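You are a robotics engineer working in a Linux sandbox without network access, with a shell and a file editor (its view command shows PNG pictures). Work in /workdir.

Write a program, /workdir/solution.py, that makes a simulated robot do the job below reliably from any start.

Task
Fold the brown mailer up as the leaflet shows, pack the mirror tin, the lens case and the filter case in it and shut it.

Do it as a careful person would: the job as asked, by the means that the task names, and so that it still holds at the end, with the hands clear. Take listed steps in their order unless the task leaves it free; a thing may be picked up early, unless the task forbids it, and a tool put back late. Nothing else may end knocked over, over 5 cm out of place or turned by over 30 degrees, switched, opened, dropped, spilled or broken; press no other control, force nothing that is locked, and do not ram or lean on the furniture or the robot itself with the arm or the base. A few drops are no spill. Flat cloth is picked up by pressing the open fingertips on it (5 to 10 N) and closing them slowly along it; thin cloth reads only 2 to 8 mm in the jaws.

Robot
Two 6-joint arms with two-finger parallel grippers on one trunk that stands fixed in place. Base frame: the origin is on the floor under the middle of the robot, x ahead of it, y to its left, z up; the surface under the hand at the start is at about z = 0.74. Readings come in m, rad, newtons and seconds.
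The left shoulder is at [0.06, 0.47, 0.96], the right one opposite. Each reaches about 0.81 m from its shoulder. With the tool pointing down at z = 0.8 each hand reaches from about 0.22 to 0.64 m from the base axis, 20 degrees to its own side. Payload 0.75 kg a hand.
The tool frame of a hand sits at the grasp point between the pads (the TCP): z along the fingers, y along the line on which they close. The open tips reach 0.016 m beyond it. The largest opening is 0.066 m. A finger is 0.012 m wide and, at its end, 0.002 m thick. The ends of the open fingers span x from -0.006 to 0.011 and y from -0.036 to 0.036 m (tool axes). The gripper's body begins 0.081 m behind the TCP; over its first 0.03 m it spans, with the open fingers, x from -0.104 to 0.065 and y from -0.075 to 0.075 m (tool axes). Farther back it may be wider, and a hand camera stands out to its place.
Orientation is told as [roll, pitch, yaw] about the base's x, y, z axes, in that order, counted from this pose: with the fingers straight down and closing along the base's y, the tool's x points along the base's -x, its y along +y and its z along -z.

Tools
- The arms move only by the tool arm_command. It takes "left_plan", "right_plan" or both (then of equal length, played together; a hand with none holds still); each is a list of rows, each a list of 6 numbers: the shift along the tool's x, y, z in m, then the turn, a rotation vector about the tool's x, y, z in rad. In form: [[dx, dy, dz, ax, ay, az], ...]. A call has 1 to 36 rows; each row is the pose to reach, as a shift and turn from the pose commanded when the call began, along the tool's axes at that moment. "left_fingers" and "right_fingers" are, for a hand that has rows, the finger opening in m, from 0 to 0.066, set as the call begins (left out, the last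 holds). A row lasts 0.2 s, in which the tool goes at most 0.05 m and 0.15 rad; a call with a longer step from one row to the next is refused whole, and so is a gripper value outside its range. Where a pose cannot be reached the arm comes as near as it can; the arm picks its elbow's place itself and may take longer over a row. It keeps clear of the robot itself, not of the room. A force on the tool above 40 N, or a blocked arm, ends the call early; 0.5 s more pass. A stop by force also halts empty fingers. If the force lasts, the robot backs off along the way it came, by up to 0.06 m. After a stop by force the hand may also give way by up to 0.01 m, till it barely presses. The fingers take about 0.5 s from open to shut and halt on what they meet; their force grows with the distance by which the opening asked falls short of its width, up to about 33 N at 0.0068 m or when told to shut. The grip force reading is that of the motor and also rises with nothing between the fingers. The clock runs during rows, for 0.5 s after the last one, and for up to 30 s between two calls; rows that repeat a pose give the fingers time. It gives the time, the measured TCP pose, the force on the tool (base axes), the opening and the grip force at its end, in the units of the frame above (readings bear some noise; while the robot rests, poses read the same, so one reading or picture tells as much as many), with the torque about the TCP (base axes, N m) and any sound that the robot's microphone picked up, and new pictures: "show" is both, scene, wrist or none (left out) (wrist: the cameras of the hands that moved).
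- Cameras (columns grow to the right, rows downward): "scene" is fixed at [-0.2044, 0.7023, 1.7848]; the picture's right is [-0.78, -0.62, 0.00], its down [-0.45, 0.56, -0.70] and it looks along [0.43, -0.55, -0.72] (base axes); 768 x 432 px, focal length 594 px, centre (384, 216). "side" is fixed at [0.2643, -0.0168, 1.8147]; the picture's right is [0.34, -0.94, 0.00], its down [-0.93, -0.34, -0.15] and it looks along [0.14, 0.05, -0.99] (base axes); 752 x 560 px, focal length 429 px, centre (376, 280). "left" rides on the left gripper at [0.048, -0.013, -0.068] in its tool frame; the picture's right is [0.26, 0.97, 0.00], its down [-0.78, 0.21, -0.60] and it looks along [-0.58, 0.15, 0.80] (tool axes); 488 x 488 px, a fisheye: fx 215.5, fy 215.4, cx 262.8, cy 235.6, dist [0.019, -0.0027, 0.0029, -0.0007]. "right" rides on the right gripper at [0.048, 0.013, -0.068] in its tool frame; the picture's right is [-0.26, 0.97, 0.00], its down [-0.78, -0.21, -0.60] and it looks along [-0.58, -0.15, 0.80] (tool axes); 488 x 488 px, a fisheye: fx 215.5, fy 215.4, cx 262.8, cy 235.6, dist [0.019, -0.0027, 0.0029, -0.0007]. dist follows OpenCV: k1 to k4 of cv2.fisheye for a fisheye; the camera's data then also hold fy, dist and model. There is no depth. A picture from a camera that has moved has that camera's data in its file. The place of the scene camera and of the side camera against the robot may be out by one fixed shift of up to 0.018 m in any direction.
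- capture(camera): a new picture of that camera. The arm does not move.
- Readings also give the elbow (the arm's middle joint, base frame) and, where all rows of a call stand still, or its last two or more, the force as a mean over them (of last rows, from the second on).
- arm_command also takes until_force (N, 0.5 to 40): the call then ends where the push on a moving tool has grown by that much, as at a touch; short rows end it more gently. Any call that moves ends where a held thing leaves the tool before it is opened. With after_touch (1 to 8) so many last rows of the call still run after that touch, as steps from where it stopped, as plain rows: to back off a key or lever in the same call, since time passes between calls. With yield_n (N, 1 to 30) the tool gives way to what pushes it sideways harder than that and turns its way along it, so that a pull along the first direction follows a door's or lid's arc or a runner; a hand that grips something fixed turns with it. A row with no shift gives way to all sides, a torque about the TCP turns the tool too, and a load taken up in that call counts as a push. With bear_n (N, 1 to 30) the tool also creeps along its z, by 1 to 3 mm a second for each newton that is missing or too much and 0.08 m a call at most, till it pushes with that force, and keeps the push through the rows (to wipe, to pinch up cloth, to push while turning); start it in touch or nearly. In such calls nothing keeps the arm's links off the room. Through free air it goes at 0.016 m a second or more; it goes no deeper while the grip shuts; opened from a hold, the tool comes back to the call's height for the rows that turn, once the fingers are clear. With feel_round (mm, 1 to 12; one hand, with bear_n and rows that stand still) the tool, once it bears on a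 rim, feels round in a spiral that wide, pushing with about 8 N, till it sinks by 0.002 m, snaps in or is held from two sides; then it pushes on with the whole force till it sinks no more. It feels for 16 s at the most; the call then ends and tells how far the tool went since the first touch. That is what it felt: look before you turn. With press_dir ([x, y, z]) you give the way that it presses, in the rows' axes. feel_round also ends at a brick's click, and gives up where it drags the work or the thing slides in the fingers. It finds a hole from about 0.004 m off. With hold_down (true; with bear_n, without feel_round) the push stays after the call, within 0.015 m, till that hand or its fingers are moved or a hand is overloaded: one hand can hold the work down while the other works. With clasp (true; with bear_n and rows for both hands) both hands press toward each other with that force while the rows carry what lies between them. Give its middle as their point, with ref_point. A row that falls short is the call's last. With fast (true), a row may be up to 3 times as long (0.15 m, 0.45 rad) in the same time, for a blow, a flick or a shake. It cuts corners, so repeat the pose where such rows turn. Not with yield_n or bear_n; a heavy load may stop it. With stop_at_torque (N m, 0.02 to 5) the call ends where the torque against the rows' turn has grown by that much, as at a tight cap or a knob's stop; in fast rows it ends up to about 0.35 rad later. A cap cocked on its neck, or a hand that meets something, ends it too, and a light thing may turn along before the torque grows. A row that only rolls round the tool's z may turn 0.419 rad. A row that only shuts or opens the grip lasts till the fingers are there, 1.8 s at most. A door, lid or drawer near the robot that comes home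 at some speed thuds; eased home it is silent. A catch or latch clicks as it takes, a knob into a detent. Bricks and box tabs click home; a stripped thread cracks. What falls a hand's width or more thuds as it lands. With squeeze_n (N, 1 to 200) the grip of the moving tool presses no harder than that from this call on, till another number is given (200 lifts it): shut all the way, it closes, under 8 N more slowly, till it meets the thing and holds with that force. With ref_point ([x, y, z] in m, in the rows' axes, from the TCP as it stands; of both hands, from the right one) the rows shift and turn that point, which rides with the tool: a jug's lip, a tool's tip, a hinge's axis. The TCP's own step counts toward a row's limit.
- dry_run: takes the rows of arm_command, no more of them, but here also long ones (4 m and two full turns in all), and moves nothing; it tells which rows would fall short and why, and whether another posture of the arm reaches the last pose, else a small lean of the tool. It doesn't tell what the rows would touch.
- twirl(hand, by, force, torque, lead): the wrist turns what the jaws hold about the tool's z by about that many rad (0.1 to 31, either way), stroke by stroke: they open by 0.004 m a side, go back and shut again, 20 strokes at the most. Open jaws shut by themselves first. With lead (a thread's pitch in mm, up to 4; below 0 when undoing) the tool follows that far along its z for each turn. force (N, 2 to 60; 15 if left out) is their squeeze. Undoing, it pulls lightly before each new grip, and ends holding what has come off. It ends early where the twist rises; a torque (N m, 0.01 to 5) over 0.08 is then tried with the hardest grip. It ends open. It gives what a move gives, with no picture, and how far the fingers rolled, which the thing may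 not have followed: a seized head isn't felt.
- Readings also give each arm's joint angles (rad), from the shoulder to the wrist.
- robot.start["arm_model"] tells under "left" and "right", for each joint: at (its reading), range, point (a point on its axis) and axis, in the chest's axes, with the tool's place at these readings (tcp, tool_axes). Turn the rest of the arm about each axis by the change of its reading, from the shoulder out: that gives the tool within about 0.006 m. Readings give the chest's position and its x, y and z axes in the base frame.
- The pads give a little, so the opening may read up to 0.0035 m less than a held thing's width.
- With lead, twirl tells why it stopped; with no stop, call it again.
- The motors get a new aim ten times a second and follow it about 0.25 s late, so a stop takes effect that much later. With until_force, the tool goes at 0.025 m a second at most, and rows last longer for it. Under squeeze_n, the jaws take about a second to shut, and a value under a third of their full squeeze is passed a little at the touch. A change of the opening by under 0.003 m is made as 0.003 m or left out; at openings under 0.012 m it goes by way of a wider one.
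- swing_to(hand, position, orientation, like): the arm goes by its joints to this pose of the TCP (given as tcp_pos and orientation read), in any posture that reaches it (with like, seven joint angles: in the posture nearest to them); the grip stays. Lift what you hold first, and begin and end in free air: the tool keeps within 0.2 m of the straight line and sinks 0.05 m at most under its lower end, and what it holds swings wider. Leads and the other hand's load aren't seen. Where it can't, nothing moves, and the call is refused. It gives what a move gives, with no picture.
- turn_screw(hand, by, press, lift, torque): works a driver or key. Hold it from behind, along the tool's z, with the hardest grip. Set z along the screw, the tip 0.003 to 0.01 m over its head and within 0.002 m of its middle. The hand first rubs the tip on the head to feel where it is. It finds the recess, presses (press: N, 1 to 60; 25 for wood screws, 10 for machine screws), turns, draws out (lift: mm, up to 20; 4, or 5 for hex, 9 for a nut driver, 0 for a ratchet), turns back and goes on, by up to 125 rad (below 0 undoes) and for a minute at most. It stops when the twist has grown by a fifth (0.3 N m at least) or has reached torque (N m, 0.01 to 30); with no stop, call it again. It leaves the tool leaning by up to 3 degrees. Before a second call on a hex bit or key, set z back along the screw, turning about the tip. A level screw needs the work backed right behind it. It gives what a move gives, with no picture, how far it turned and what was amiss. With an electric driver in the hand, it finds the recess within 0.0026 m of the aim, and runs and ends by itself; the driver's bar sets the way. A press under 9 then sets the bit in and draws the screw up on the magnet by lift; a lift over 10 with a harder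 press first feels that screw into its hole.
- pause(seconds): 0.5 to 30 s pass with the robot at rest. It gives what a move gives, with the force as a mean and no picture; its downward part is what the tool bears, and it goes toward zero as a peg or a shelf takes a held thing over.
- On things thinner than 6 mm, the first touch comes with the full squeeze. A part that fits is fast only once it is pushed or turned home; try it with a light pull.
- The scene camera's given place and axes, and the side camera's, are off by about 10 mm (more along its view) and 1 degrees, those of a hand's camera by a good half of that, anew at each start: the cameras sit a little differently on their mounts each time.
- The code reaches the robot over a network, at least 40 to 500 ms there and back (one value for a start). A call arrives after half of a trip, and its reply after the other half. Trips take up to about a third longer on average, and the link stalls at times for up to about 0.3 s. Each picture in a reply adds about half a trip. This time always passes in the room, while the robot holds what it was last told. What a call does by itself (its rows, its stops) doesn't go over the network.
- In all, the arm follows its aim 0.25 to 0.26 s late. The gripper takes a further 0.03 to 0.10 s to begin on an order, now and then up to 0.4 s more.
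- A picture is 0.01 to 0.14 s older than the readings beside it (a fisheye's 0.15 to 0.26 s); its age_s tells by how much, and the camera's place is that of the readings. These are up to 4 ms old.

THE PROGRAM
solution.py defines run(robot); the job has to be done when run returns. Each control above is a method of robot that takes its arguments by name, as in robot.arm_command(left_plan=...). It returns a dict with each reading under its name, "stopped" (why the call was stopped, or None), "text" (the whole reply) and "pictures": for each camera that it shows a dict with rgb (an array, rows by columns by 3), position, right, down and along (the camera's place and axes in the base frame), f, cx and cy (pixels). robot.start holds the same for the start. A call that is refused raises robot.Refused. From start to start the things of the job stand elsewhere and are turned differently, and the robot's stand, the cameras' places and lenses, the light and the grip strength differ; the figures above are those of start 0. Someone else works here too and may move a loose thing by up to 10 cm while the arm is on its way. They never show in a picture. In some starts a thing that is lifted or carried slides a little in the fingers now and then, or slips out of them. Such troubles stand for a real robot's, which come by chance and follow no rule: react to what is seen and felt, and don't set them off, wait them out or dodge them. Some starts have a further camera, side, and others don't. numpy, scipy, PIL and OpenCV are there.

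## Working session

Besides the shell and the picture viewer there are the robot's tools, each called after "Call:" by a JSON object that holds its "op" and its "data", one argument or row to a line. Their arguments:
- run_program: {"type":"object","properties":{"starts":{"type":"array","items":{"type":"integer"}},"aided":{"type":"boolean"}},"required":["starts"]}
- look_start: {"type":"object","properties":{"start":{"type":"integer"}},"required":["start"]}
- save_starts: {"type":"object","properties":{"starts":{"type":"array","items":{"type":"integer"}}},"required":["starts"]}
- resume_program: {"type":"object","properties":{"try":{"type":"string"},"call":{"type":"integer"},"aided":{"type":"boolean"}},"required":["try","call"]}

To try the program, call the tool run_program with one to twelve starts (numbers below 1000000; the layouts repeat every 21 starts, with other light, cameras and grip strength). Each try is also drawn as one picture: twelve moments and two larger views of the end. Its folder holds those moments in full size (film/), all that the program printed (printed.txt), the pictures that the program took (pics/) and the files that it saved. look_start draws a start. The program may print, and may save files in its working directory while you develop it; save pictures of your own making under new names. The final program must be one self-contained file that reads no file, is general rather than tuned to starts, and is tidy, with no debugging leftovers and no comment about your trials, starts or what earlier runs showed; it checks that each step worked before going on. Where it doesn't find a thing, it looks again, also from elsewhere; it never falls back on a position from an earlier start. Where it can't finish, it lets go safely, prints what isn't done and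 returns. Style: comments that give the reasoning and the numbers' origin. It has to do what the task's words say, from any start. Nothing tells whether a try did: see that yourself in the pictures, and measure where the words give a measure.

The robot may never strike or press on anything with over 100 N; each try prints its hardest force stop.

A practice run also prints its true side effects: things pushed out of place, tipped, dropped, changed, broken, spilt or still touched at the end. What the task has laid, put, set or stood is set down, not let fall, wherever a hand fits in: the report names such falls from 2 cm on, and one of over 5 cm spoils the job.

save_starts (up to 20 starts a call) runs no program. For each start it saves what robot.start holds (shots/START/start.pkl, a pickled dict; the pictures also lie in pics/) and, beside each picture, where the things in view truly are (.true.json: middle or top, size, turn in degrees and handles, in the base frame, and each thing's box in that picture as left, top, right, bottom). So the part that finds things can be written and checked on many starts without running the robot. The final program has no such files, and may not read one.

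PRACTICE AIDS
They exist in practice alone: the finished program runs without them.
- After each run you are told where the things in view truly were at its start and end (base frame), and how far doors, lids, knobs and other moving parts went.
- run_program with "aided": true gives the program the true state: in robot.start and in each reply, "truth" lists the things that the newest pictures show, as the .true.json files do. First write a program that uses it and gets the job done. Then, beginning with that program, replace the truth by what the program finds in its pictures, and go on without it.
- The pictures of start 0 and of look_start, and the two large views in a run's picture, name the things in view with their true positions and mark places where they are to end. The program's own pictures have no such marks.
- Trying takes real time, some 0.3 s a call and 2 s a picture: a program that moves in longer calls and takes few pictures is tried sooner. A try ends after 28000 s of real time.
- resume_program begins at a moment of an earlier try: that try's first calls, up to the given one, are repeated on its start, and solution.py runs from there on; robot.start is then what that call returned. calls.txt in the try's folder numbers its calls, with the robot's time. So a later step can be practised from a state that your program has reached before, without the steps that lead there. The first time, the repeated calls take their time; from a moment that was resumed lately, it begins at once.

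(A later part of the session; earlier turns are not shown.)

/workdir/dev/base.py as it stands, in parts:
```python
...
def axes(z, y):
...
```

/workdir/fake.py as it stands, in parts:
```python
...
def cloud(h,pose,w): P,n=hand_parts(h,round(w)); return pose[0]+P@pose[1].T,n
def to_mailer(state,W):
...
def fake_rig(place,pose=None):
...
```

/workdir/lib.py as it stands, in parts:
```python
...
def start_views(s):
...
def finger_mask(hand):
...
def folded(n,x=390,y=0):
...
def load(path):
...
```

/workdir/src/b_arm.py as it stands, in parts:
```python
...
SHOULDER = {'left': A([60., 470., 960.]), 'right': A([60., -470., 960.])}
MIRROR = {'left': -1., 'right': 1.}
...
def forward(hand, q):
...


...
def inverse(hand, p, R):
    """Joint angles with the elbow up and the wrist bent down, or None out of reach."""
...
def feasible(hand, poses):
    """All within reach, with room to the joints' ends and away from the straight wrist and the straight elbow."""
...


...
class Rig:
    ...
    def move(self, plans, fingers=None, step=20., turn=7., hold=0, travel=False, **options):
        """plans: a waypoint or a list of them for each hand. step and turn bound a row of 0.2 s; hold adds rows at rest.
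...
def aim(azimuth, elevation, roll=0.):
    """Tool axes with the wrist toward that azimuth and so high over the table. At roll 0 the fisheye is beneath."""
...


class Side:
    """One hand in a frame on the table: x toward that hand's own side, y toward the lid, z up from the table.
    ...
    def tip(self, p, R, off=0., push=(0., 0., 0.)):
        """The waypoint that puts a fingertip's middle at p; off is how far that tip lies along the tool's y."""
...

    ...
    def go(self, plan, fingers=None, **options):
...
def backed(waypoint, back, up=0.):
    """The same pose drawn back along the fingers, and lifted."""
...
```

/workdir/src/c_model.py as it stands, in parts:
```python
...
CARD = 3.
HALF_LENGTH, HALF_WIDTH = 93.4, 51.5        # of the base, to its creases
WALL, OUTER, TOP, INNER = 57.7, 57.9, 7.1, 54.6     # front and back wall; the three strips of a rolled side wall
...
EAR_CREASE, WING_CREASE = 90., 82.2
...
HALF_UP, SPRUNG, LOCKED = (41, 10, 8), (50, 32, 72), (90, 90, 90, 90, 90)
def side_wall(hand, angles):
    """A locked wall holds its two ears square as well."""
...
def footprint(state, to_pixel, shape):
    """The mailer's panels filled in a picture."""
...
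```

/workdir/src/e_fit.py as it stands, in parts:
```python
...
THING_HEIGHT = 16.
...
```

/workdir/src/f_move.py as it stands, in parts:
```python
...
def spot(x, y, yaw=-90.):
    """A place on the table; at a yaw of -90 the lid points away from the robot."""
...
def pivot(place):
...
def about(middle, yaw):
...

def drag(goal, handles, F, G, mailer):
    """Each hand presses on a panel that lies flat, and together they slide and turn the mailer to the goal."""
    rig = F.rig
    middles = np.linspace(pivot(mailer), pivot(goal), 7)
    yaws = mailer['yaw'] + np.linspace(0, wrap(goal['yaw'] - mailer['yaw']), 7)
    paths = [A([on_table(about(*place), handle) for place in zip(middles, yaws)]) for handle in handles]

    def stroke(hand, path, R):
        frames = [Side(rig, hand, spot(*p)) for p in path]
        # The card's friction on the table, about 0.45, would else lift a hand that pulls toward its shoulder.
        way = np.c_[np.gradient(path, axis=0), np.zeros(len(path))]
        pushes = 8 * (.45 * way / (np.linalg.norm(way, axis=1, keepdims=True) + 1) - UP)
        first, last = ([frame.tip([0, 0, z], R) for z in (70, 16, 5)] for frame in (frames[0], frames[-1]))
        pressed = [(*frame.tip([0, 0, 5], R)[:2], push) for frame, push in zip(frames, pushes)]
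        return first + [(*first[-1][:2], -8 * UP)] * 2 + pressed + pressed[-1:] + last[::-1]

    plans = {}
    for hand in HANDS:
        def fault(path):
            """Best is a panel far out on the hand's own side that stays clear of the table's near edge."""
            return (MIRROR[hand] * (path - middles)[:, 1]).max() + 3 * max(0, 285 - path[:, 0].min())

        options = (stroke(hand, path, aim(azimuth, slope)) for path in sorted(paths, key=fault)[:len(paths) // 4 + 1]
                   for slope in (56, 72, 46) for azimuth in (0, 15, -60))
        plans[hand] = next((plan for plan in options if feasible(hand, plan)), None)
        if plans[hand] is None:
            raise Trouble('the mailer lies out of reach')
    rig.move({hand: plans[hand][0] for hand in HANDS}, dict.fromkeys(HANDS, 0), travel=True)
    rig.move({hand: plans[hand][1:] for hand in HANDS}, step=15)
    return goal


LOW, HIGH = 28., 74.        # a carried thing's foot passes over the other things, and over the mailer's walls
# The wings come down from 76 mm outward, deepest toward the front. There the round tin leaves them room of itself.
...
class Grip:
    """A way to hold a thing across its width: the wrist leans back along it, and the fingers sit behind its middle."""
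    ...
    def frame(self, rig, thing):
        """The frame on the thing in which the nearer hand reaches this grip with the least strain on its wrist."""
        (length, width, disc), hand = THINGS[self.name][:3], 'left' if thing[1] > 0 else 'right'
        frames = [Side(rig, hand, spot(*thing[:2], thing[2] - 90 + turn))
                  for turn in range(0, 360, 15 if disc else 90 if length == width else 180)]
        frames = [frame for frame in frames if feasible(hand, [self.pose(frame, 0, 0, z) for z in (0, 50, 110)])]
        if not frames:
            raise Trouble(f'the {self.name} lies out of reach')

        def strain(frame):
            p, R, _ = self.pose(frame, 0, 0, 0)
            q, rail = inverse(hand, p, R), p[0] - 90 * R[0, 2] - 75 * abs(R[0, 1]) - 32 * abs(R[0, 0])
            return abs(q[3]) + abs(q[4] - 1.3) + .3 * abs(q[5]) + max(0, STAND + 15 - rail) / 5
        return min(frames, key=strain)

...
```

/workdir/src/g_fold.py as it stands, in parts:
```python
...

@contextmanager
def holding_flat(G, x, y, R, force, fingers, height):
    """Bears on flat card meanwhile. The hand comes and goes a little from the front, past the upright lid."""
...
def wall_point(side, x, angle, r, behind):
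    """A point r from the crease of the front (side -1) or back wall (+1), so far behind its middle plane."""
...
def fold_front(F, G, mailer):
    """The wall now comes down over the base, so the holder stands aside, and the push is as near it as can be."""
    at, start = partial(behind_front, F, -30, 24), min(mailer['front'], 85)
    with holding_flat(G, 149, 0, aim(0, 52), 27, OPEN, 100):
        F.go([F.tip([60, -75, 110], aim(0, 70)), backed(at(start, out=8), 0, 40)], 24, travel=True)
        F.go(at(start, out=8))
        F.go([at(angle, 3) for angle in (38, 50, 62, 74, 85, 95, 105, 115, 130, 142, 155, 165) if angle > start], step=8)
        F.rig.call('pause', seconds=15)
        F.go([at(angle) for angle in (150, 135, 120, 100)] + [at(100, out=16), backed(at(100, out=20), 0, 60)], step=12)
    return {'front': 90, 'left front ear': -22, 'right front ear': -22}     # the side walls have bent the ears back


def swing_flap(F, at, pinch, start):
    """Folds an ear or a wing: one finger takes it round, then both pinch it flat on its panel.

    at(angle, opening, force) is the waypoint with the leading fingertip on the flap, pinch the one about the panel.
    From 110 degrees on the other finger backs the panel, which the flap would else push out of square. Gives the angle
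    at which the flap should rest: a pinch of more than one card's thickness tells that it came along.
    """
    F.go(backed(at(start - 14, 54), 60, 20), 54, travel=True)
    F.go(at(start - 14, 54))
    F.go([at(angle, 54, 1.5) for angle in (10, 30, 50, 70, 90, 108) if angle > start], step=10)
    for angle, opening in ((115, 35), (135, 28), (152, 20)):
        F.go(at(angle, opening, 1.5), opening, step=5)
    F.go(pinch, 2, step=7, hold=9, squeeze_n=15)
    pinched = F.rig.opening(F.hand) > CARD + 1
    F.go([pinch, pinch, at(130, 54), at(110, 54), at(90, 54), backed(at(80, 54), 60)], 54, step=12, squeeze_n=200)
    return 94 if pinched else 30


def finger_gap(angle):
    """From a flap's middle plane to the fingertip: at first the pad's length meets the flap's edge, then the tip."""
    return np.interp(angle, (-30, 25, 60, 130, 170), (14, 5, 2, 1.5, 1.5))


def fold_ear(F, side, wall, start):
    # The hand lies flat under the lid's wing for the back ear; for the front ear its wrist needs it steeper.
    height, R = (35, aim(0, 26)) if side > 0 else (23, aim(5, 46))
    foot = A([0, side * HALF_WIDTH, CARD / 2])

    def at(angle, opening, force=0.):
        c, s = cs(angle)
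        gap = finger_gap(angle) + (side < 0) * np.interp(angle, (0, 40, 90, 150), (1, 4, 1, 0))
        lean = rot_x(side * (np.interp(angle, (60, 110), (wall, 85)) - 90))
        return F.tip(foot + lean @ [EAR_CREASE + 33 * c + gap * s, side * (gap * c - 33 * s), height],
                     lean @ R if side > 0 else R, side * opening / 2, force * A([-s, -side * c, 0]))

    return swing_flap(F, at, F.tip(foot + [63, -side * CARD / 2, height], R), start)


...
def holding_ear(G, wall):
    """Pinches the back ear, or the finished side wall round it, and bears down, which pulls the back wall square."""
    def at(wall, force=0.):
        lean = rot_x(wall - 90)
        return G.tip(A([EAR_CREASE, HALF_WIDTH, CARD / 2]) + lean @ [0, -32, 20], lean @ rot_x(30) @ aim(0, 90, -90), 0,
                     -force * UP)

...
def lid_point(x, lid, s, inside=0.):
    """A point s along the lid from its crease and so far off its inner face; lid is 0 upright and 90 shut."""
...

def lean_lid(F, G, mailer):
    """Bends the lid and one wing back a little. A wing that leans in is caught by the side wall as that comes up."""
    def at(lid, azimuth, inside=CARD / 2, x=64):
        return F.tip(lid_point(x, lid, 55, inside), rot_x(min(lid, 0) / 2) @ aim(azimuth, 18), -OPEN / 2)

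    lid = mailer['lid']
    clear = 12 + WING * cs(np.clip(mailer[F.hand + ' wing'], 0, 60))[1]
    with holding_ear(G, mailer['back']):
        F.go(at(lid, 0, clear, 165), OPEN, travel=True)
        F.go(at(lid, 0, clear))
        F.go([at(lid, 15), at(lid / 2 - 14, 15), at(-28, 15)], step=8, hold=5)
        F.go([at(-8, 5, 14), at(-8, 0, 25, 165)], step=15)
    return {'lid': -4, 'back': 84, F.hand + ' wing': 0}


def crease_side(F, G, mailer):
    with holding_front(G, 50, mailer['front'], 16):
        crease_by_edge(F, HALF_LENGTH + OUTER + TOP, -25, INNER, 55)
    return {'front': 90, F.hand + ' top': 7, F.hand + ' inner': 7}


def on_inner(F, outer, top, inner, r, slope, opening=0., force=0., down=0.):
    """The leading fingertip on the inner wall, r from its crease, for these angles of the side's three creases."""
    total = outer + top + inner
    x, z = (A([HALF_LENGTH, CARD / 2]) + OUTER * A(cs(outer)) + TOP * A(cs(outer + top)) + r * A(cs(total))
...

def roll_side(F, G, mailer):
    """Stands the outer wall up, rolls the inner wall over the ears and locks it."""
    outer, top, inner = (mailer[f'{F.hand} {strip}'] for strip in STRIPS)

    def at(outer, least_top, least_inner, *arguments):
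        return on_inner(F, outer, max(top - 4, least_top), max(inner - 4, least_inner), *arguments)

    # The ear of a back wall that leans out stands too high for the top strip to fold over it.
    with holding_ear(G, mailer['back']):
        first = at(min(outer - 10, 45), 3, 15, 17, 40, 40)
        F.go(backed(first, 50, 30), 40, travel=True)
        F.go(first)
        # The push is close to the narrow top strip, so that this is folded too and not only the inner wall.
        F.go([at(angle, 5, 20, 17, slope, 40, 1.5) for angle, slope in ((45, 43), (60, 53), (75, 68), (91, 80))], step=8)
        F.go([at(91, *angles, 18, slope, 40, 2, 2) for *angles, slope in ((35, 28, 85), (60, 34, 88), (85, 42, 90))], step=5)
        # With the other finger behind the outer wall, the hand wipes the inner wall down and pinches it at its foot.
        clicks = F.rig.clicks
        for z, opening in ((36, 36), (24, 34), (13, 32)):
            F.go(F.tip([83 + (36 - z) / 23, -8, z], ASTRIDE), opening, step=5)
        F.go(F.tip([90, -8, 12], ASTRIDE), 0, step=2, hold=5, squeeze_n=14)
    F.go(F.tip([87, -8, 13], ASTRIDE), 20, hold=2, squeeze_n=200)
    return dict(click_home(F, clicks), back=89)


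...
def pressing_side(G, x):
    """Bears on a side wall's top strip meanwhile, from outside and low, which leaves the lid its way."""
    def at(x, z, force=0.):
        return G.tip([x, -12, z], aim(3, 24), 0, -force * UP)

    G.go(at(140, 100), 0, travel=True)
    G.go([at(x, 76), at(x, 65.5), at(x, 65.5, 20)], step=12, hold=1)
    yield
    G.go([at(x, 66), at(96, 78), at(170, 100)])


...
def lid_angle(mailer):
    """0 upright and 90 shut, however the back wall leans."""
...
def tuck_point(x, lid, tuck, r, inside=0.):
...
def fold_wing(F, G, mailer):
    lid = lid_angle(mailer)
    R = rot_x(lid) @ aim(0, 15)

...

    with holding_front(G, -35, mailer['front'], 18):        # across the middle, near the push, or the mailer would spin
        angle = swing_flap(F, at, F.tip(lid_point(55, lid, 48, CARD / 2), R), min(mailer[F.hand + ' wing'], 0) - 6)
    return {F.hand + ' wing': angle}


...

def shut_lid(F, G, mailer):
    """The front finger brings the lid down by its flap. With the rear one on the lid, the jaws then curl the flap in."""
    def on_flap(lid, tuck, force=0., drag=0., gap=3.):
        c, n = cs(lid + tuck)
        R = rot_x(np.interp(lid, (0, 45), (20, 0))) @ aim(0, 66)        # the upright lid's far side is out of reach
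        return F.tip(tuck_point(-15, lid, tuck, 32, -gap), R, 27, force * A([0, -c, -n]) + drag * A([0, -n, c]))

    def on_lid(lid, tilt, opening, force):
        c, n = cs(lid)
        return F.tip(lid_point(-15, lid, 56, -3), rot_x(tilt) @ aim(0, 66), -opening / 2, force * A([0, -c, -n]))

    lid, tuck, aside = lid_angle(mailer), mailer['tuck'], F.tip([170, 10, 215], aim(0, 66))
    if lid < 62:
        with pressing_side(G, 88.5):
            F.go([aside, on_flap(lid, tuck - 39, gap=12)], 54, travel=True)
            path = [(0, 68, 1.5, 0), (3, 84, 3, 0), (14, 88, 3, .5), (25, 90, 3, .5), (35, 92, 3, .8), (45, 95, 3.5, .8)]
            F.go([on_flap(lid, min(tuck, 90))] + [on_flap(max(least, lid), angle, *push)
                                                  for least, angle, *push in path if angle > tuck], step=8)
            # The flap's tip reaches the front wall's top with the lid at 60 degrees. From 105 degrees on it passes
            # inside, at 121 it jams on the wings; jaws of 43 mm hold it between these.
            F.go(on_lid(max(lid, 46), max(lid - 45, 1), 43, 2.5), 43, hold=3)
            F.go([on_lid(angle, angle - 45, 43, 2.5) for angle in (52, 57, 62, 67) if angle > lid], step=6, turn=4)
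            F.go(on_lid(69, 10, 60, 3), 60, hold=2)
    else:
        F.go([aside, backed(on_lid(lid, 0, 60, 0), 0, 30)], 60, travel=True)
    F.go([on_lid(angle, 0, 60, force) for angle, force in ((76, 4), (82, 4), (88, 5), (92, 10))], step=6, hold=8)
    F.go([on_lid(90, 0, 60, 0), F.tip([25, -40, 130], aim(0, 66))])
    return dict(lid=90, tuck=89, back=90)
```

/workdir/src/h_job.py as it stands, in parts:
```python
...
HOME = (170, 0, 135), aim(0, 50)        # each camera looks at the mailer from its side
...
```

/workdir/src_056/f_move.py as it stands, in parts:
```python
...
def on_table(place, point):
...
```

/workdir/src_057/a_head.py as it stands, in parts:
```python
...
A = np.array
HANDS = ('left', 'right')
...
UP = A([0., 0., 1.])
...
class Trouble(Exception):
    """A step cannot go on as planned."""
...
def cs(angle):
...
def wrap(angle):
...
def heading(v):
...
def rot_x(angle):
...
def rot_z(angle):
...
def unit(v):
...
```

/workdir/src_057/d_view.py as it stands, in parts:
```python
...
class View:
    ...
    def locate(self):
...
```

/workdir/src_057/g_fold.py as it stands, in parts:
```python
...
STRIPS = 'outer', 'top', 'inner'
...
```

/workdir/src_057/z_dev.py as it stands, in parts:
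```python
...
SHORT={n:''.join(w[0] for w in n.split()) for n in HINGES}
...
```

```bash
cd /workdir && cat > x9.py <<'E'
exec(open('lib.py').read())
# pinch openings in swing_flap and what came of them
for run in sorted(glob.glob('runs/05[78]_*')):
    L=pickle.load(open(run+'/trace.pkl','rb')); out=[]
    idx=[i for i,e in enumerate(L) if e['where'].startswith('swing_flap')]
    groups=[]
    for i in idx:
        if groups and i==groups[-1][-1]+1 and int(L[i]['where'].split(':')[1])>=int(L[i-1]['where'].split(':')[1]): groups[-1].append(i)
        else: groups.append([i])
    for g in groups:
        h=[h for h in HANDS if L[g[0]][h]['moved']][0]; ws=[L[i][h]['w'] for i in g]; t0,t1=L[g[0]-1]['truth'],L[g[-1]]['truth']
        mv=[np.hypot(L[i]['truth']['x']-L[i-1]['truth']['x'],L[i]['truth']['y']-L[i-1]['truth']['y']) for i in g]
        k=max([h+' front ear',h+' back ear',h+' wing'],key=lambda k:abs(t1[k]-t0[k]))
        out.append('%s%.0f w%.1f%s'%(SHORT[k],t1[k],ws[-2] if len(ws)>1 else -1,''.join(' m%d:%.0f'%(j,m) for j,m in enumerate(mv) if m>2.5)))
    print(run[5:],' | '.join(out))
E
python3 x9.py
```

```text
057_start1 rfe95 w6.3 m1:8 m6:3 | rbe95 w6.9 | lfe97 w7.3 m1:7 m2:3 m6:4 | lbe96 w7.6
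057_start2 rfe95 w7.6 | rbe95 w8.5 | lfe95 w7.6 | lbe95 w7.7 | rw94 w5.8 | lw95 w5.2
057_start4 rfe96 w7.0 m1:9 m6:4 | rbe96 w7.2 | lfe96 w7.6 m1:6 | lbe28 w4.0 | lbe95 w7.6 | rw94 w5.8 | lw95 w5.6
057_start5 rfe96 w7.6 | rbe95 w7.7 | lfe96 w7.6 | lbe96 w7.7 | rw95 w5.2 | lw95 w5.0
057_start6 rfe94 w7.5 | rbe93 w8.2 | lfe94 w6.1 m1:9 m6:4 | lbe94 w6.5
057_start7 rfe95 w7.4 m1:3 | rbe94 w7.7 | lfe95 w7.1 m1:6 m2:3 | lbe94 w7.0 | rw20 w4.3 m2:4 m7:7 | rw95 w5.8 | lw95 w5.8
058_start10 rfe94 w7.2 m1:4 m6:3 | rbe94 w7.6 | lfe95 w7.2 m1:4 | lbe94 w6.4 | rw94 w5.6 | lw94 w5.0
058_start12 rfe94 w6.5 m1:4 | rbe94 w7.9 | lfe94 w6.5 m1:7 m6:3 | lbe34 w5.0 m5:4 m6:4 m8:4 | lbe95 w7.9 | rw94 w5.8 | lw94 w5.8
058_start13 rfe94 w7.2 m1:3 | rbe94 w8.0 | lfe94 w6.8 m1:4 | lbe94 w7.0 | rw22 w2.8 m2:3 m7:8 | rw94 w6.0 | lw94 w5.2
058_start14 rfe94 w7.2 m1:4 | rbe95 w7.5 | lfe96 w7.3 m1:9 m2:4 m6:8 | lbe94 w7.0 | rw94 w5.3 | lw94 w5.0
058_start16 rfe96 w6.4 m1:5 | rbe95 w6.4 | lfe96 w6.4 m1:9 | lbe95 w7.2 | rw95 w5.2 m2:3 | lw10 w2.0 m7:7 | lw94 w5.6
058_start17 rfe95 w7.3 m1:6 | rbe30 w4.2 | lfe95 w7.0 m1:7 m6:3 | lbe93 w5.9
058_start8 rfe95 w7.4 m1:3 m2:3 | rbe94 w7.7 | lfe95 w7.4 m1:5 | lbe59 w48.5 m4:4
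058_start9 rfe94 w7.2 | rbe94 w7.8 | lfe96 w6.6 m1:6 | lbe94 w6.3 | rw94 w5.1 | lw94 w5.1
```

```bash
cd /workdir && cat > x10.py <<'E'
exec(open('fake.py').read())
def st(n,**k): return dict(folded(n),**{a.replace('_',' '):v for a,v in k.items()})
W=lambda a:dict(folded(3),**side_wall('right',a))
pairs=[(st(3),st(3,right_back_ear=30)),(st(3),st(3,right_back_ear=59)),(st(3),st(3,right_front_ear=45)),(W(LOCKED),W(SPRUNG)),(W(SPRUNG),W((52,60,44))),(W(SPRUNG),W((42,32,82))),(W(HALF_UP),W((41,2,16))),(st(3),st(3,right_wing=16)),(st(3),st(3,lid=8)),(st(3),st(3,back=77,lid=8))]
v=start_views(16)[1]; M=finger_mask('right')<.3
S=Side(None,'right',spot(390,0)); res=[]
def ev(pose):
    w=S.tip(*pose)
    v.q=inverse('right',*w[:2]); v.locate()
    out=[]
    for a,b in pairs: out.append(int(((footprint(a,v.project,M.shape)!=footprint(b,v.project,M.shape))&M).sum()))
    return out,(S.axes.T@(v.pose[0]-S.origin)).round()
print('HOME',*ev(HOME))
big=[W((70,10,10)),W(HALF_UP),st(3,right_front_ear=-22,front=70),st(5,lid=50,tuck=55)]
for x,y,z,az,el,ro in product((110,140,170),(-70,-100),(70,100),(-80,-60,-30,0,30),(36,70,85),(-90,-45,0,45,90)):
    pose=((x,y,z),aim(az,el,ro))
    if not all(feasible('right',[Side(None,'right',spot(390+d,e)).tip(*pose)]) for d,e in ((-24,-24),(24,24),(24,-24),(-24,24))): continue
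    C,n=cloud('right',S.tip(*pose),66)
    if np.maximum(C[:,0]-180-24,C[:,2]-830).min()<15: continue
    o,cam=ev(pose); res.append((np.sum(np.log(A(o)+20)),(x,y,z,az,el,ro),o,cam,C))
res.sort(key=lambda r:-r[0]); k=0
for sc,p,o,cam,C in res:
    d=min(to_mailer(b,C)[0] for b in big)
    if d>15: print(p,o,cam,'%.0f'%d); k+=1
    if k>14: break
E
python3 x10.py
```

```text
HOME [0, 0, 0, 403, 83, 753, 208, 807, 2340, 1568] [258. -12. 172.]
(140, -70, 100, -60, 36, 45) [1304, 520, 0, 2878, 290, 1126, 224, 166, 824, 723] [ 147. -161.  132.] 21
(110, -100, 100, -80, 70, -90) [1036, 277, 0, 3197, 370, 1159, 265, 340, 747, 410] [ 160. -132.  176.] 18
(110, -100, 100, -60, 70, -45) [1024, 293, 0, 2732, 316, 1069, 240, 185, 955, 683] [ 162. -146.  166.] 18
(170, -70, 70, -80, 70, 0) [1190, 295, 0, 2052, 373, 1269, 283, 315, 537, 409] [ 170. -141.  135.] 22
(140, -100, 70, -60, 70, 0) [1075, 355, 0, 2030, 289, 951, 158, 230, 1200, 658] [ 164. -167.  135.] 27
(170, -70, 100, -60, 36, 45) [1098, 282, 0, 1764, 326, 1071, 192, 238, 905, 768] [ 177. -161.  132.] 26
(170, -70, 100, -80, 85, 0) [870, 192, 0, 2590, 317, 1158, 233, 342, 796, 462] [ 167. -122.  181.] 19
(170, -70, 70, -30, 85, 45) [1071, 168, 0, 2318, 351, 1276, 313, 449, 463, 357] [ 176. -119.  153.] 15
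(170, -70, 70, -60, 70, 0) [979, 101, 0, 1326, 359, 1274, 269, 375, 1005, 675] [ 194. -137.  135.] 20
(170, -70, 100, -30, 85, 45) [812, 121, 0, 2532, 292, 1096, 222, 409, 907, 488] [ 176. -119.  183.] 21
(170, -70, 70, -60, 85, 0) [992, 103, 0, 2124, 379, 1305, 319, 464, 468, 418] [ 185. -120.  151.] 18
(110, -100, 70, -80, 70, 0) [1336, 714, 0, 3817, 408, 848, 94, 65, 683, 448] [ 110. -171.  135.] 25
(170, -70, 100, -60, 70, 90) [1145, 359, 0, 4624, 416, 1331, 134, 316, 227, 263] [ 141. -107.  184.] 18
(140, -100, 70, -60, 85, 0) [1146, 394, 0, 2829, 312, 1102, 151, 241, 481, 334] [ 155. -150.  151.] 19
(170, -70, 100, -60, 85, 0) [756, 72, 0, 2205, 312, 1081, 266, 425, 911, 558] [ 185. -120.  181.] 21
```

```bash
cd /workdir && python3 - <<'E'
exec(open('lib.py').read())
for run in ('058_start14','058_start16','057_start2','057_start6'):
    L=pickle.load(open(f'runs/{run}/trace.pkl','rb'))
    idx=[i for i,e in enumerate(L) if e['where'].startswith('swing_flap') and e['left']['moved']][:9]
    print(run)
    for i in idx[:3]+idx[5:7]:
        e=L[i]; t=e['truth']; d=e['left']; S=Side(None,'left',t); p,R=forward('left',d['q']+d['off'])
        print('  ',e['n'],'lag',(S.axes.T@(p-d['goal'][0])).round().tolist(),'F',(S.axes.T@d['F']).round().tolist(),'%.0f %.0f %.0f f%.0f lfe%.0f'%(t['x'],t['y'],t['yaw'],t['front'],t['left front ear']),'w%.0f'%d['w'])
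E
grep -h "fold_front" runs/058_start{14,16}/log.txt runs/057_start{2,6}/log.txt
```

```text
058_start14
   212 lag [0.0, 3.0, 0.0] F [-2.0, 2.0, 15.0] 409 6 -91 f82 lfe-27 w30
   225 lag [-3.0, 1.0, 0.0] F [-0.0, 1.0, 2.0] 406 7 -93 f82 lfe-27 w54
   226 lag [1.0, 5.0, 13.0] F [19.0, -13.0, 26.0] 414 2 -95 f81 lfe-45 w52
   229 lag [-1.0, -0.0, -2.0] F [4.0, -4.0, 3.0] 417 0 -97 f72 lfe155 w28
   230 lag [-0.0, 1.0, -1.0] F [1.0, 0.0, 0.0] 417 0 -97 f71 lfe168 w21
058_start16
   208 lag [1.0, 3.0, -0.0] F [-1.0, 2.0, -2.0] 400 0 -85 f83 lfe-25 w54
   209 lag [-2.0, 1.0, 11.0] F [20.0, -11.0, 24.0] 407 -5 -87 f79 lfe-35 w52
   210 lag [-1.0, -1.0, 0.0] F [4.0, -2.0, 1.0] 408 -5 -87 f83 lfe112 w54
   213 lag [-2.0, -2.0, -0.0] F [4.0, -2.0, 1.0] 408 -5 -87 f77 lfe163 w20
   214 lag [-1.0, 4.0, 1.0] F [-7.0, 7.0, -0.0] 406 -4 -86 f85 lfe172 w6
057_start2
   181 lag [-1.0, 0.0, 3.0] F [-2.0, 3.0, -3.0] 391 2 -88 f84 lfe-22 w54
   182 lag [-0.0, -2.0, 0.0] F [3.0, -3.0, 2.0] 391 2 -88 f84 lfe-15 w54
   183 lag [1.0, -2.0, -2.0] F [4.0, -3.0, 3.0] 392 2 -88 f84 lfe115 w54
   186 lag [-1.0, -1.0, -1.0] F [4.0, -2.0, 3.0] 392 2 -88 f83 lfe158 w21
   187 lag [-0.0, 0.0, -2.0] F [-5.0, 4.0, 0.0] 392 3 -88 f85 lfe172 w8
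057_start6
   171 lag [-4.0, -0.0, 1.0] F [-1.0, 2.0, -3.0] 398 3 -87 f84 lfe-26 w54
   172 lag [-3.0, 3.0, 10.0] F [20.0, -15.0, 25.0] 406 -2 -89 f80 lfe-39 w52
   173 lag [1.0, 1.0, -1.0] F [4.0, -3.0, 2.0] 407 -2 -89 f84 lfe109 w54
   176 lag [0.0, 1.0, -1.0] F [4.0, -1.0, 2.0] 407 -2 -89 f77 lfe161 w20
   177 lag [2.0, 5.0, 1.0] F [-3.0, 5.0, 0.0] 404 1 -89 f85 lfe172 w6
195 444s fold_front l 407 7 -92 f92 b75 l12 lfe-27 rfe-27 rw13 | 4 -10 -1  0.98
183 488s fold_front r 400 0 -84 f92 b75 l13 lfe-25 rfe-25 rw17 | 0 2 -0  0.96
156 387s fold_front r 393 5 -87 f91 b76 l13 lfe-22 rfe-22 rw17 | 4 -3 -0  0.95
146 338s fold_front r 402 4 -85 f92 b74 l15 lfe-26 rfe-26 rw14 | -2 1 -1  0.97
```

```bash
cd /workdir && python3 - <<'E'
exec(open('lib.py').read())
for run,h,k,a in (('058_start13','right','right wing',380),('058_start16','left','left wing',440),('058_start17','right','right back ear',150),('058_start12','left','left back ear',150)):
    L=pickle.load(open(f'runs/{run}/trace.pkl','rb'))
    idx=[i for i,e in enumerate(L) if e['where'].startswith('swing_flap') and e[h]['moved'] and e['n']>a and (('ear' in k and e['truth'][h+' front ear']>80 and int(e['where'].split(':')[1])>0) or ('wing' in k and e['truth']['left outer']>80))]
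    if 'ear' in k:
        j=[n for n,i in enumerate(idx) if L[i][h]['w']>50 and n>3 and L[idx[n-1]][h]['w']>50][0]; idx=idx[j:]
    print(run)
    for i in idx[:7]:
        e=L[i]; t=e['truth']; d=e[h]; S=Side(None,h,t); p,R=forward(h,d['q']+d['off'])
        print('  ',e['n'],'lag',(S.axes.T@(p-d['goal'][0])).round().astype(int).tolist(),'F',(S.axes.T@d['F']).round().astype(int).tolist(),'%.0f %.0f %.0f b%.0f l%.0f flap%.0f'%(t['x'],t['y'],t['yaw'],t['back'],t['lid'],t[k]),'w%.0f'%d['w'])
E
```

```text
058_start13
   436 lag [0, 0, 0] F [0, -6, 3] 411 4 -89 b90 l-4 flap-6 w54
   437 lag [0, 0, 2] F [1, -6, 2] 411 4 -89 b90 l-4 flap-6 w54
   438 lag [10, 10, 1] F [12, -2, 2] 410 7 -88 b91 l8 flap47 w53
   439 lag [9, 12, 2] F [4, 11, -4] 408 8 -87 b91 l9 flap30 w34
   440 lag [9, 11, 2] F [10, -2, 2] 408 9 -87 b91 l10 flap26 w27
   441 lag [7, 8, 1] F [7, -2, 3] 408 10 -87 b91 l9 flap26 w20
   442 lag [1, 2, 2] F [4, -3, 2] 408 10 -87 b91 l5 flap25 w3
058_start16
   477 lag [1, -1, 0] F [0, -5, 2] 410 -7 -89 b90 l-5 flap1 w54
   478 lag [1, 1, 1] F [2, -5, 2] 410 -8 -88 b90 l-5 flap1 w54
   479 lag [6, 10, 3] F [8, 0, 3] 409 -9 -89 b91 l11 flap22 w54
   480 lag [6, 10, 3] F [0, 10, -4] 409 -9 -89 b91 l10 flap23 w34
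   481 lag [5, 8, 3] F [6, -1, 3] 408 -9 -89 b91 l11 flap23 w27
   482 lag [4, 7, 1] F [5, -2, 2] 408 -10 -89 b91 l9 flap23 w20
   483 lag [0, 2, 0] F [3, -2, 2] 408 -10 -89 b91 l5 flap16 w2
058_start17
   183 lag [1, -1, 3] F [1, -5, 2] 399 3 -85 b76 l10 flap-1 w54
   184 lag [1, 1, 3] F [2, -6, 2] 399 3 -85 b76 l10 flap2 w54
   185 lag [-1, 0, 0] F [-1, 6, -3] 399 3 -85 b74 l10 flap45 w54
   186 lag [5, 8, 0] F [0, 9, -7] 397 2 -86 b78 l10 flap45 w35
   187 lag [6, 8, 2] F [4, -1, 2] 396 1 -87 b79 l7 flap38 w27
   188 lag [4, 7, 3] F [4, -2, 2] 395 1 -87 b79 l6 flap34 w20
   189 lag [4, 8, 3] F [-1, 10, 0] 394 0 -88 b81 l1 flap13 w4
058_start12
   213 lag [0, -3, -1] F [1, -4, 3] 407 -4 -89 b74 l10 flap-1 w54
   214 lag [-1, -1, -1] F [2, -5, 2] 407 -4 -89 b74 l10 flap-1 w54
   215 lag [-2, 1, 0] F [-2, 4, -5] 407 -3 -89 b77 l10 flap106 w54
   216 lag [-1, 3, -1] F [-3, 7, 0] 407 -3 -89 b78 l8 flap70 w43
   217 lag [5, 6, 1] F [12, -6, 6] 409 -4 -91 b77 l8 flap72 w43
   218 lag [8, 7, 1] F [13, -9, 8] 412 -6 -92 b77 l6 flap74 w42
   219 lag [11, 14, -1] F [0, 2, 1] 409 -4 -90 b78 l6 flap26 w14
```

```bash
cd /workdir && cp -r src src_058 && python3 - <<'E'
import re
def sub(f,a,b,n=1):
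    s=open(f).read(); assert s.count(a)==n,(f,a,s.count(a)); open(f,'w').write(s.replace(a,b))
def between(f,a,b,new):
    s=open(f).read(); i=s.index(a); j=s.index(b,i) if b else len(s); open(f,'w').write(s[:i]+new+s[j:])
g='src/g_fold.py'
sub(g,"'left front ear': -22, 'right front ear': -22}","'left front ear': -25, 'right front ear': -25}")
between(g,'def swing_flap','def finger_gap','''def swing_flap(F, at, pinch, start):
    """Folds an ear or a wing: one finger takes it round, then both pinch it flat on its panel. Gives the pinch's width.

    at(angle, opening, force) is the waypoint with the leading fingertip on the flap, pinch the one about the panel.
    From 110 degrees on the other finger backs the panel, which the flap would else push out of square.
    """
    p, R, way = at(0, 24, 1.)
    behind = p - way * (14 - .85 * start), R        # clear of the flap's edge, which moves 0.85 mm for each degree
    F.go(backed(behind, 60, 20), 24, travel=True)
    F.go(behind)
    F.go([at(angle, 54, 1.5) for angle in (10, 30, 50, 70, 90, 108)], 54, step=10)
    for angle, opening in ((115, 35), (135, 28), (152, 20)):
        F.go(at(angle, opening, 1.5), opening, step=5, squeeze_n=15)
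    F.go(pinch, 2, step=7, hold=9)
    width = F.rig.opening(F.hand)
    F.go([pinch, pinch, at(130, 54), at(110, 54), at(90, 54), backed(at(80, 54), 60)], 54, step=12, squeeze_n=200)
    return width


''')
between(g,'def fold_ear(','@contextmanager\ndef holding_front','''def holding_base(G):
    """An ear jams on the side wall if its own wall leans in past square. This holder prevents that as well: the back of
    its half open finger stops the front wall, the end of its rail stops the lid."""
    return holding_flat(G, 22, -13, aim(0, 58), 18, 30, 110)


def fold_ear(wall, F, G, mailer):
    # The hand lies flat under the lid's wing for the back ear; for the front ear its wrist needs it steeper.
    side, height, R, start = (1, 32, aim(0, 26), 0) if wall == 'back' else (-1, 23, aim(5, 46), -27)
    foot = A([0, side * HALF_WIDTH, CARD / 2])

    def at(angle, opening, force=0.):
        c, s = cs(angle)
        gap = finger_gap(angle) + (side < 0) * np.interp(angle, (0, 40, 90, 150), (1, 4, 1, 0))
        lean = rot_x(side * (np.interp(angle, (60, 110), (np.clip(mailer[wall], 70, 86), 85)) - 90))
        return F.tip(foot + lean @ [EAR_CREASE + 33 * c + gap * s, side * (gap * c - 33 * s), height],
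                     lean @ R if side > 0 else R, side * opening / 2, force * A([-s, -side * c, 0]))

    with holding_base(G):
        width = swing_flap(F, at, F.tip(foot + [63, -side * CARD / 2, height], R), start)
    return {f'{F.hand} {wall} ear': 94 if 2 * CARD - .5 < width < 4 * CARD else 30}     # two cards, if it came along


''')
sub(g,"lean @ [0, -32, 20]","lean @ [0, -26, 26]")
between(g,'def lean_lid','def crease_side','''def lean_lid(F, G, mailer):
    """Grips a wing, and twists the lid and then the wing back a little: a wing that leans in catches on the side wall.

    A push would bend the back wall rather than the lid, and spin the mailer.
    """
    def at(lid, wing, wall=mailer['back']):
        upright = rot_x(wall - 90 + lid)
        flap = upright @ rot_z(-wing)
        return F.tip(wall_point(1, 0, 180 - wall, WALL, 0) + upright @ [WING_CREASE, 0, 55] + flap @ [14, 0, 0],
                     flap @ aim(0, 14))

    lid, wing = mailer['lid'], np.clip(mailer[F.hand + ' wing'], 0, 30)
    with holding_base(G):
        F.go(backed(at(lid, wing), 70), 44, travel=True)
        F.go(at(lid, wing))
        F.go(at(lid, wing), 0, hold=4, squeeze_n=200)
        F.go(at(-36 if lid > 0 else lid, wing, mailer['back'] + 5), step=8, turn=4, hold=5)
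        F.go([at(-5, wing), at(-5, -20)], step=8, turn=5, hold=5)
        F.go(at(-5, 0))
        F.go([at(-5, 0)] * 2 + [backed(at(-5, 0), 70)], 44)
    return {'lid': -4, F.hand + ' wing': 0}


''')
between(g,'def roll_side','        # With the other finger behind the outer wall','''def roll_side(F, G, mailer):
    """Stands the outer wall up, rolls the inner wall over the ears and locks it."""
    def on_outer(angle):
        x, z = A([HALF_LENGTH, CARD / 2]) + 50 * A(cs(angle)) + 2 * A(cs(angle - 90))
        return F.tip([x, -12, z], rot_x(np.interp(angle, (74, 89), (12, 25))) @ aim(0, max(angle - 30, 27), 90), -15)

    outer, top, inner = (mailer[f'{F.hand} {strip}'] for strip in STRIPS)
    if top + inner < 60:
        # The push is close to the narrow top strip, so that this is folded too and not only the inner wall.
        opening, first = 40, on_inner(F, min(outer - 10, 45), 3, 15, 17, 40, 40)
        rising = [on_inner(F, angle, 5, 20, 17, slope, 40, 1.5) for angle, slope in ((45, 43), (60, 53), (75, 68), (91, 80))]
        rolling = (35, 28, 85), (60, 34, 88), (85, 42, 90)
    else:       # once it has been rolled, the inner wall lies too flat to stand the outer one up by
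        opening, first = 30, on_outer(outer - 14)
        rising, rolling = [on_outer(angle) for angle in (60, 75, 91)], [(85, 42, 90)]
    # The ear of a back wall that leans out stands too high for the top strip to fold over it.
    with holding_ear(G, mailer['back']):
        F.go(backed(first, 50, 30 if top + inner < 60 else 0), opening, travel=True)
        F.go(first)
        F.go(rising, step=8)
        F.go([on_inner(F, 91, *angles, 18, slope, opening, 2, 2) for *angles, slope in rolling], step=5)
''')
sub(g,'''    G.go([at(x, 76), at(x, 65.5), at(x, 65.5, 20)], step=12, hold=1)
    yield
    G.go([at(x, 66), at(96, 78), at(170, 100)])
''','''    G.go([at(x, 76), at(x, 65.5), at(x, 65.5, 23)], step=12, hold=1)
    yield
    G.go([at(x, 66), at(96, 78), at(170, 100)])


def slide(goal, F, G, mailer):
    """Once both side walls are locked, a hand bears on each, and together they take the mailer to the goal."""
    def at(hand, place, x, z, push=(0., 0., 0.)):
        return *Side(F.rig, hand, place).tip([x, -12, z], aim(3, 24))[:2], A(push)

    places = way_to(goal, mailer)
    plans = {}
    for hand in HANDS:
        pushes = dragging_pushes(A([on_table(place, (88.5 * MIRROR[hand], -12)) for place in places]))
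        plans[hand] = ([at(hand, mailer, 88.5, z) for z in (76, 65.5)] + [at(hand, mailer, 88.5, 65.5, -8 * UP)] * 2
                       + [at(hand, place, 88.5, 65.5, push) for place, push in zip(places, pushes)]
                       + [at(hand, goal, x, z) for x, z in ((88.5, 66), (96, 78), (170, 100))])
    F.rig.move({hand: at(hand, mailer, 140, 100) for hand in HANDS}, dict.fromkeys(HANDS, 0), travel=True)
    F.rig.move(plans, step=12)
    return goal
''')
sub(g,'''        angle = swing_flap(F, at, F.tip(lid_point(55, lid, 48, CARD / 2), R), min(mailer[F.hand + ' wing'], 0) - 6)
    return {F.hand + ' wing': angle}''','''        swing_flap(F, at, F.tip(lid_point(55, lid, 48, CARD / 2), R), min(mailer[F.hand + ' wing'], 0) - 6)
    return {F.hand + ' wing': 94}''')
between(g,'def shut_lid',None,'''def shut_lid(F, G, mailer):
    """The front finger brings the lid down by its flap. With the rear one on the lid, the jaws then curl the flap in."""
    x = -30     # toward the holder, so that the mailer does not spin

    def on_flap(lid, tuck, r, force=0., gap=3.):
        c, n = cs(lid + tuck)
        # The upright lid's far side is in reach of a flatter hand only; later the camera has to clear the ridge.
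        R = rot_x(np.interp(lid, (0, 40), (8, 0))) @ aim(8, np.interp(lid, (0, 30), (50, 66)))
        return F.tip(tuck_point(x, lid, tuck, r, -gap), R, 29, force * A([0, -c, -n]))

    def astride(lid, tuck):
        """A fingertip on either slope of the ridge: the waypoint and the opening."""
        front, rear = tuck_point(x, lid, tuck, 37, -2.5), lid_point(x, lid, 55, -2.5)
        _, y, z = rear - front
        c, n = cs(lid)
        return F.tip((front + rear) / 2, rot_x(heading((y, z))) @ aim(0, 66), 0, 2.5 * A([0, -c, -n])), np.hypot(y, z)

    def on_lid(lid, tilt, force):
        c, n = cs(lid)
        return F.tip(lid_point(x, lid, 55, -3), rot_x(tilt) @ aim(0, 66), -32, force * A([0, -c, -n]))

    lid, tuck, aside = lid_angle(mailer), mailer['tuck'], F.tip([170, 10, 215], aim(0, 66))
    if lid < 62 or tuck < 80:
        with pressing_side(G, 88.5):
            F.go([aside, on_flap(lid, tuck - 25, 41, gap=14)], 58, travel=True)
            # The lid is let run ahead of the flap at first, or the fingertip would slide toward the crease.
            F.go([on_flap(lid + (44 - lid) * u + 8 * np.sin(np.pi * u), tuck + (92 - tuck) * u, 41 - 3 * u, 3.5 * min(3 * u, 1))
                  for u in np.linspace(0, 1, 7)], step=8)
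            # The flap's tip reaches the front wall's top with the lid at 60 degrees. From 105 degrees on it passes
            # inside, at 121 it jams on the wings.
            for angle in (102, 116):
                F.go(*astride(45, angle), hold=2)
            F.go([astride(angle, 116)[0] for angle in (52, 57, 62, 67)], step=6, turn=4)
            F.go(on_lid(69, 10, 3), 64, hold=2)
    else:
        F.go([aside, backed(on_lid(lid, 0, 0), 0, 30)], 64, travel=True)
    F.go([on_lid(angle, 0, force) for angle, force in ((76, 4), (82, 4), (88, 5), (92, 10))], step=6, hold=8)
    F.go([on_lid(90, 0, 0), F.tip([25, -40, 130], aim(0, 66))])
    return dict(lid=90, tuck=89, back=90)
''')
f='src/f_move.py'
between(f,'def drag(','    plans = {}','''def way_to(goal, mailer):
    middles = np.linspace(pivot(mailer), pivot(goal), 7)
    yaws = mailer['yaw'] + np.linspace(0, wrap(goal['yaw'] - mailer['yaw']), 7)
    return [about(*place) for place in zip(middles, yaws)]


def dragging_pushes(path):
    """Down and ahead: the friction on the table, about 0.45, would else lift a hand that pulls toward its shoulder."""
    way = np.c_[np.gradient(path, axis=0), np.zeros(len(path))]
    return 8 * (.45 * way / (np.linalg.norm(way, axis=1, keepdims=True) + 1) - UP)


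def stroke(rig, hand, paths, height):
    """Waypoints for shut fingertips that press on something so high and drag it along the first path in reach."""
    for path, slope, azimuth in product(paths, (56, 72, 46), (0, 15, -60)):
        frames, R = [Side(rig, hand, spot(*p)) for p in path], aim(azimuth, slope)
        first, last = ([frame.tip([0, 0, height + z], R) for z in (67, 13, 2)] for frame in (frames[0], frames[-1]))
        pressed = [(*frame.tip([0, 0, height + 2], R)[:2], push) for frame, push in zip(frames, dragging_pushes(path))]
        plan = first + [(*first[-1][:2], -8 * UP)] * 2 + pressed + pressed[-1:] + last[::-1]
        if feasible(hand, plan):
            return plan
    raise Trouble('what is to be dragged lies out of reach')


def drag(goal, handles, F, G, mailer):
    """Each hand presses on a panel that lies flat, and together they slide and turn the mailer to the goal."""
    places = way_to(goal, mailer)
    middles = A([pivot(place) for place in places])
    paths = [A([on_table(place, handle) for place in places]) for handle in handles]
''')
between(f,'        options = (stroke(','LOW, HIGH','''        plans[hand] = stroke(F.rig, hand, sorted(paths, key=fault)[:len(paths) // 4 + 1], CARD)
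    F.rig.move({hand: plans[hand][0] for hand in HANDS}, dict.fromkeys(HANDS, 0), travel=True)
    F.rig.move({hand: plans[hand][1:] for hand in HANDS}, step=15)
    return goal


def draw_nearer(rig, thing):
    """Drags a thing toward the shoulder; a leaning hand reaches 0.1 m farther than one that grips from above."""
    hand = hand_for(thing)
    path = thing[:2] + np.outer(np.linspace(0, 70, 5), unit(SHOULDER[hand][:2] - thing[:2]))
    over, *plan = stroke(rig, hand, [path], THING_HEIGHT)
    rig.move({hand: backed(over, 0, 60)}, {hand: 0}, travel=True)
    rig.move({hand: [over] + plan}, step=15)
    return A([*path[-1], thing[2]])


def hand_for(thing):
    return 'left' if thing[1] > 0 else 'right'


''')
sub(f,"'left' if thing[1] > 0 else 'right'\n        frames","hand_for(thing)\n        frames")
E
cat > x11.py <<'E'
exec(open('fake.py').read())
f,rig=fake_rig(spot(390,0))
for name,g in (('filter case',Grip('filter case')),('filter case',Grip('filter case',3,14)),('lens case',Grip('lens case',22)),('lens case',Grip('lens case'))):
    print(name,g.behind)
    for x in range(660,160,-50):
        row=''
        for y in range(0,-701,-50):
            n=0
            for t in range(0,180,15):
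                try: g.frame(rig,A([x,y-1,t])); n+=1
                except Trouble: pass
            row+='%3s'%('.' if n==12 else n)
        print(x,row)
E
python3 x11.py
```

```text
filter case 0.0
660   0  0  0  0  0  0  0  0  0  0  0  0  0  0  0
610   0  0  0  0  0  0  .  .  .  .  .  .  .  .  0
560   0  0  0  0  .  .  .  .  .  .  .  .  .  .  .
510   0  0  .  .  .  .  .  .  .  .  .  .  .  .  .
460   0  .  .  .  .  .  .  .  .  .  .  .  .  .  .
410  10  .  .  .  .  .  .  .  .  .  .  .  .  .  .
360   .  .  .  .  .  .  .  .  .  .  .  .  .  .  .
310   .  .  .  .  .  .  .  .  .  .  .  .  .  .  .
260   .  .  .  .  .  .  .  .  .  .  .  .  .  .  .
210   .  .  .  .  .  .  .  .  0  0  0  0  .  .  .
filter case 14
660   0  0  0  0  0  0  0  3  4  7  7  4  1  0  0
610   0  0  0  0  2  8 11 11  .  .  .  . 11 11  8
560   0  0  0  9 11  .  .  .  .  .  .  .  .  .  .
510   0  0 10  .  .  .  .  .  .  .  .  .  .  .  .
460   0 11  .  .  .  .  .  .  .  .  .  .  .  .  .
410  10  .  .  .  .  .  .  .  .  .  .  .  .  .  .
360   .  .  .  .  .  .  .  .  .  .  .  .  .  .  .
310   .  .  .  .  .  .  .  .  .  .  .  .  .  .  .
260   .  .  .  .  .  .  .  .  .  .  .  .  .  .  .
210   .  .  .  .  .  .  .  . 11  8  9 11  .  .  .
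lens case 0.0
660   0  0  0  0  4 10 10 10 10 10 10 10 10 10 10
610   0  0  2 10 10 10  .  .  .  .  .  .  .  . 10
560   0  6 10 10  .  .  .  .  .  .  .  .  .  .  .
510   8 10  .  .  .  .  .  .  .  .  .  .  .  .  .
460  10 10  .  .  .  .  .  .  .  .  .  .  .  .  .
410   .  .  .  .  .  .  .  .  .  .  .  .  .  .  .
360   .  .  .  .  .  .  .  .  .  .  .  .  .  .  .
310   .  .  .  .  .  .  .  .  .  .  .  .  .  .  .
260   .  .  .  .  .  .  .  .  .  .  .  .  .  .  .
210   .  .  .  .  .  .  .  .  .  .  .  .  .  .  .
lens case 0.0
660   0  0  0  0  0  0  0  0  0  0  0  0  0  0  0
610   0  0  0  0  0  0  .  .  .  .  .  .  .  .  0
560   0  0  0  0  .  .  .  .  .  .  .  .  .  .  .
510   0  0  .  .  .  .  .  .  .  .  .  .  .  .  .
460   0  .  .  .  .  .  .  .  .  .  .  .  .  .  .
410   .  .  .  .  .  .  .  .  .  .  .  .  .  .  .
360   .  .  .  .  .  .  .  .  .  .  .  .  .  .  .
310   .  .  .  .  .  .  .  .  .  .  .  .  .  .  .
260   .  .  .  .  .  .  .  .  .  .  .  .  .  .  .
210   .  .  .  .  .  .  .  .  0  0  0  0  .  .  .
```

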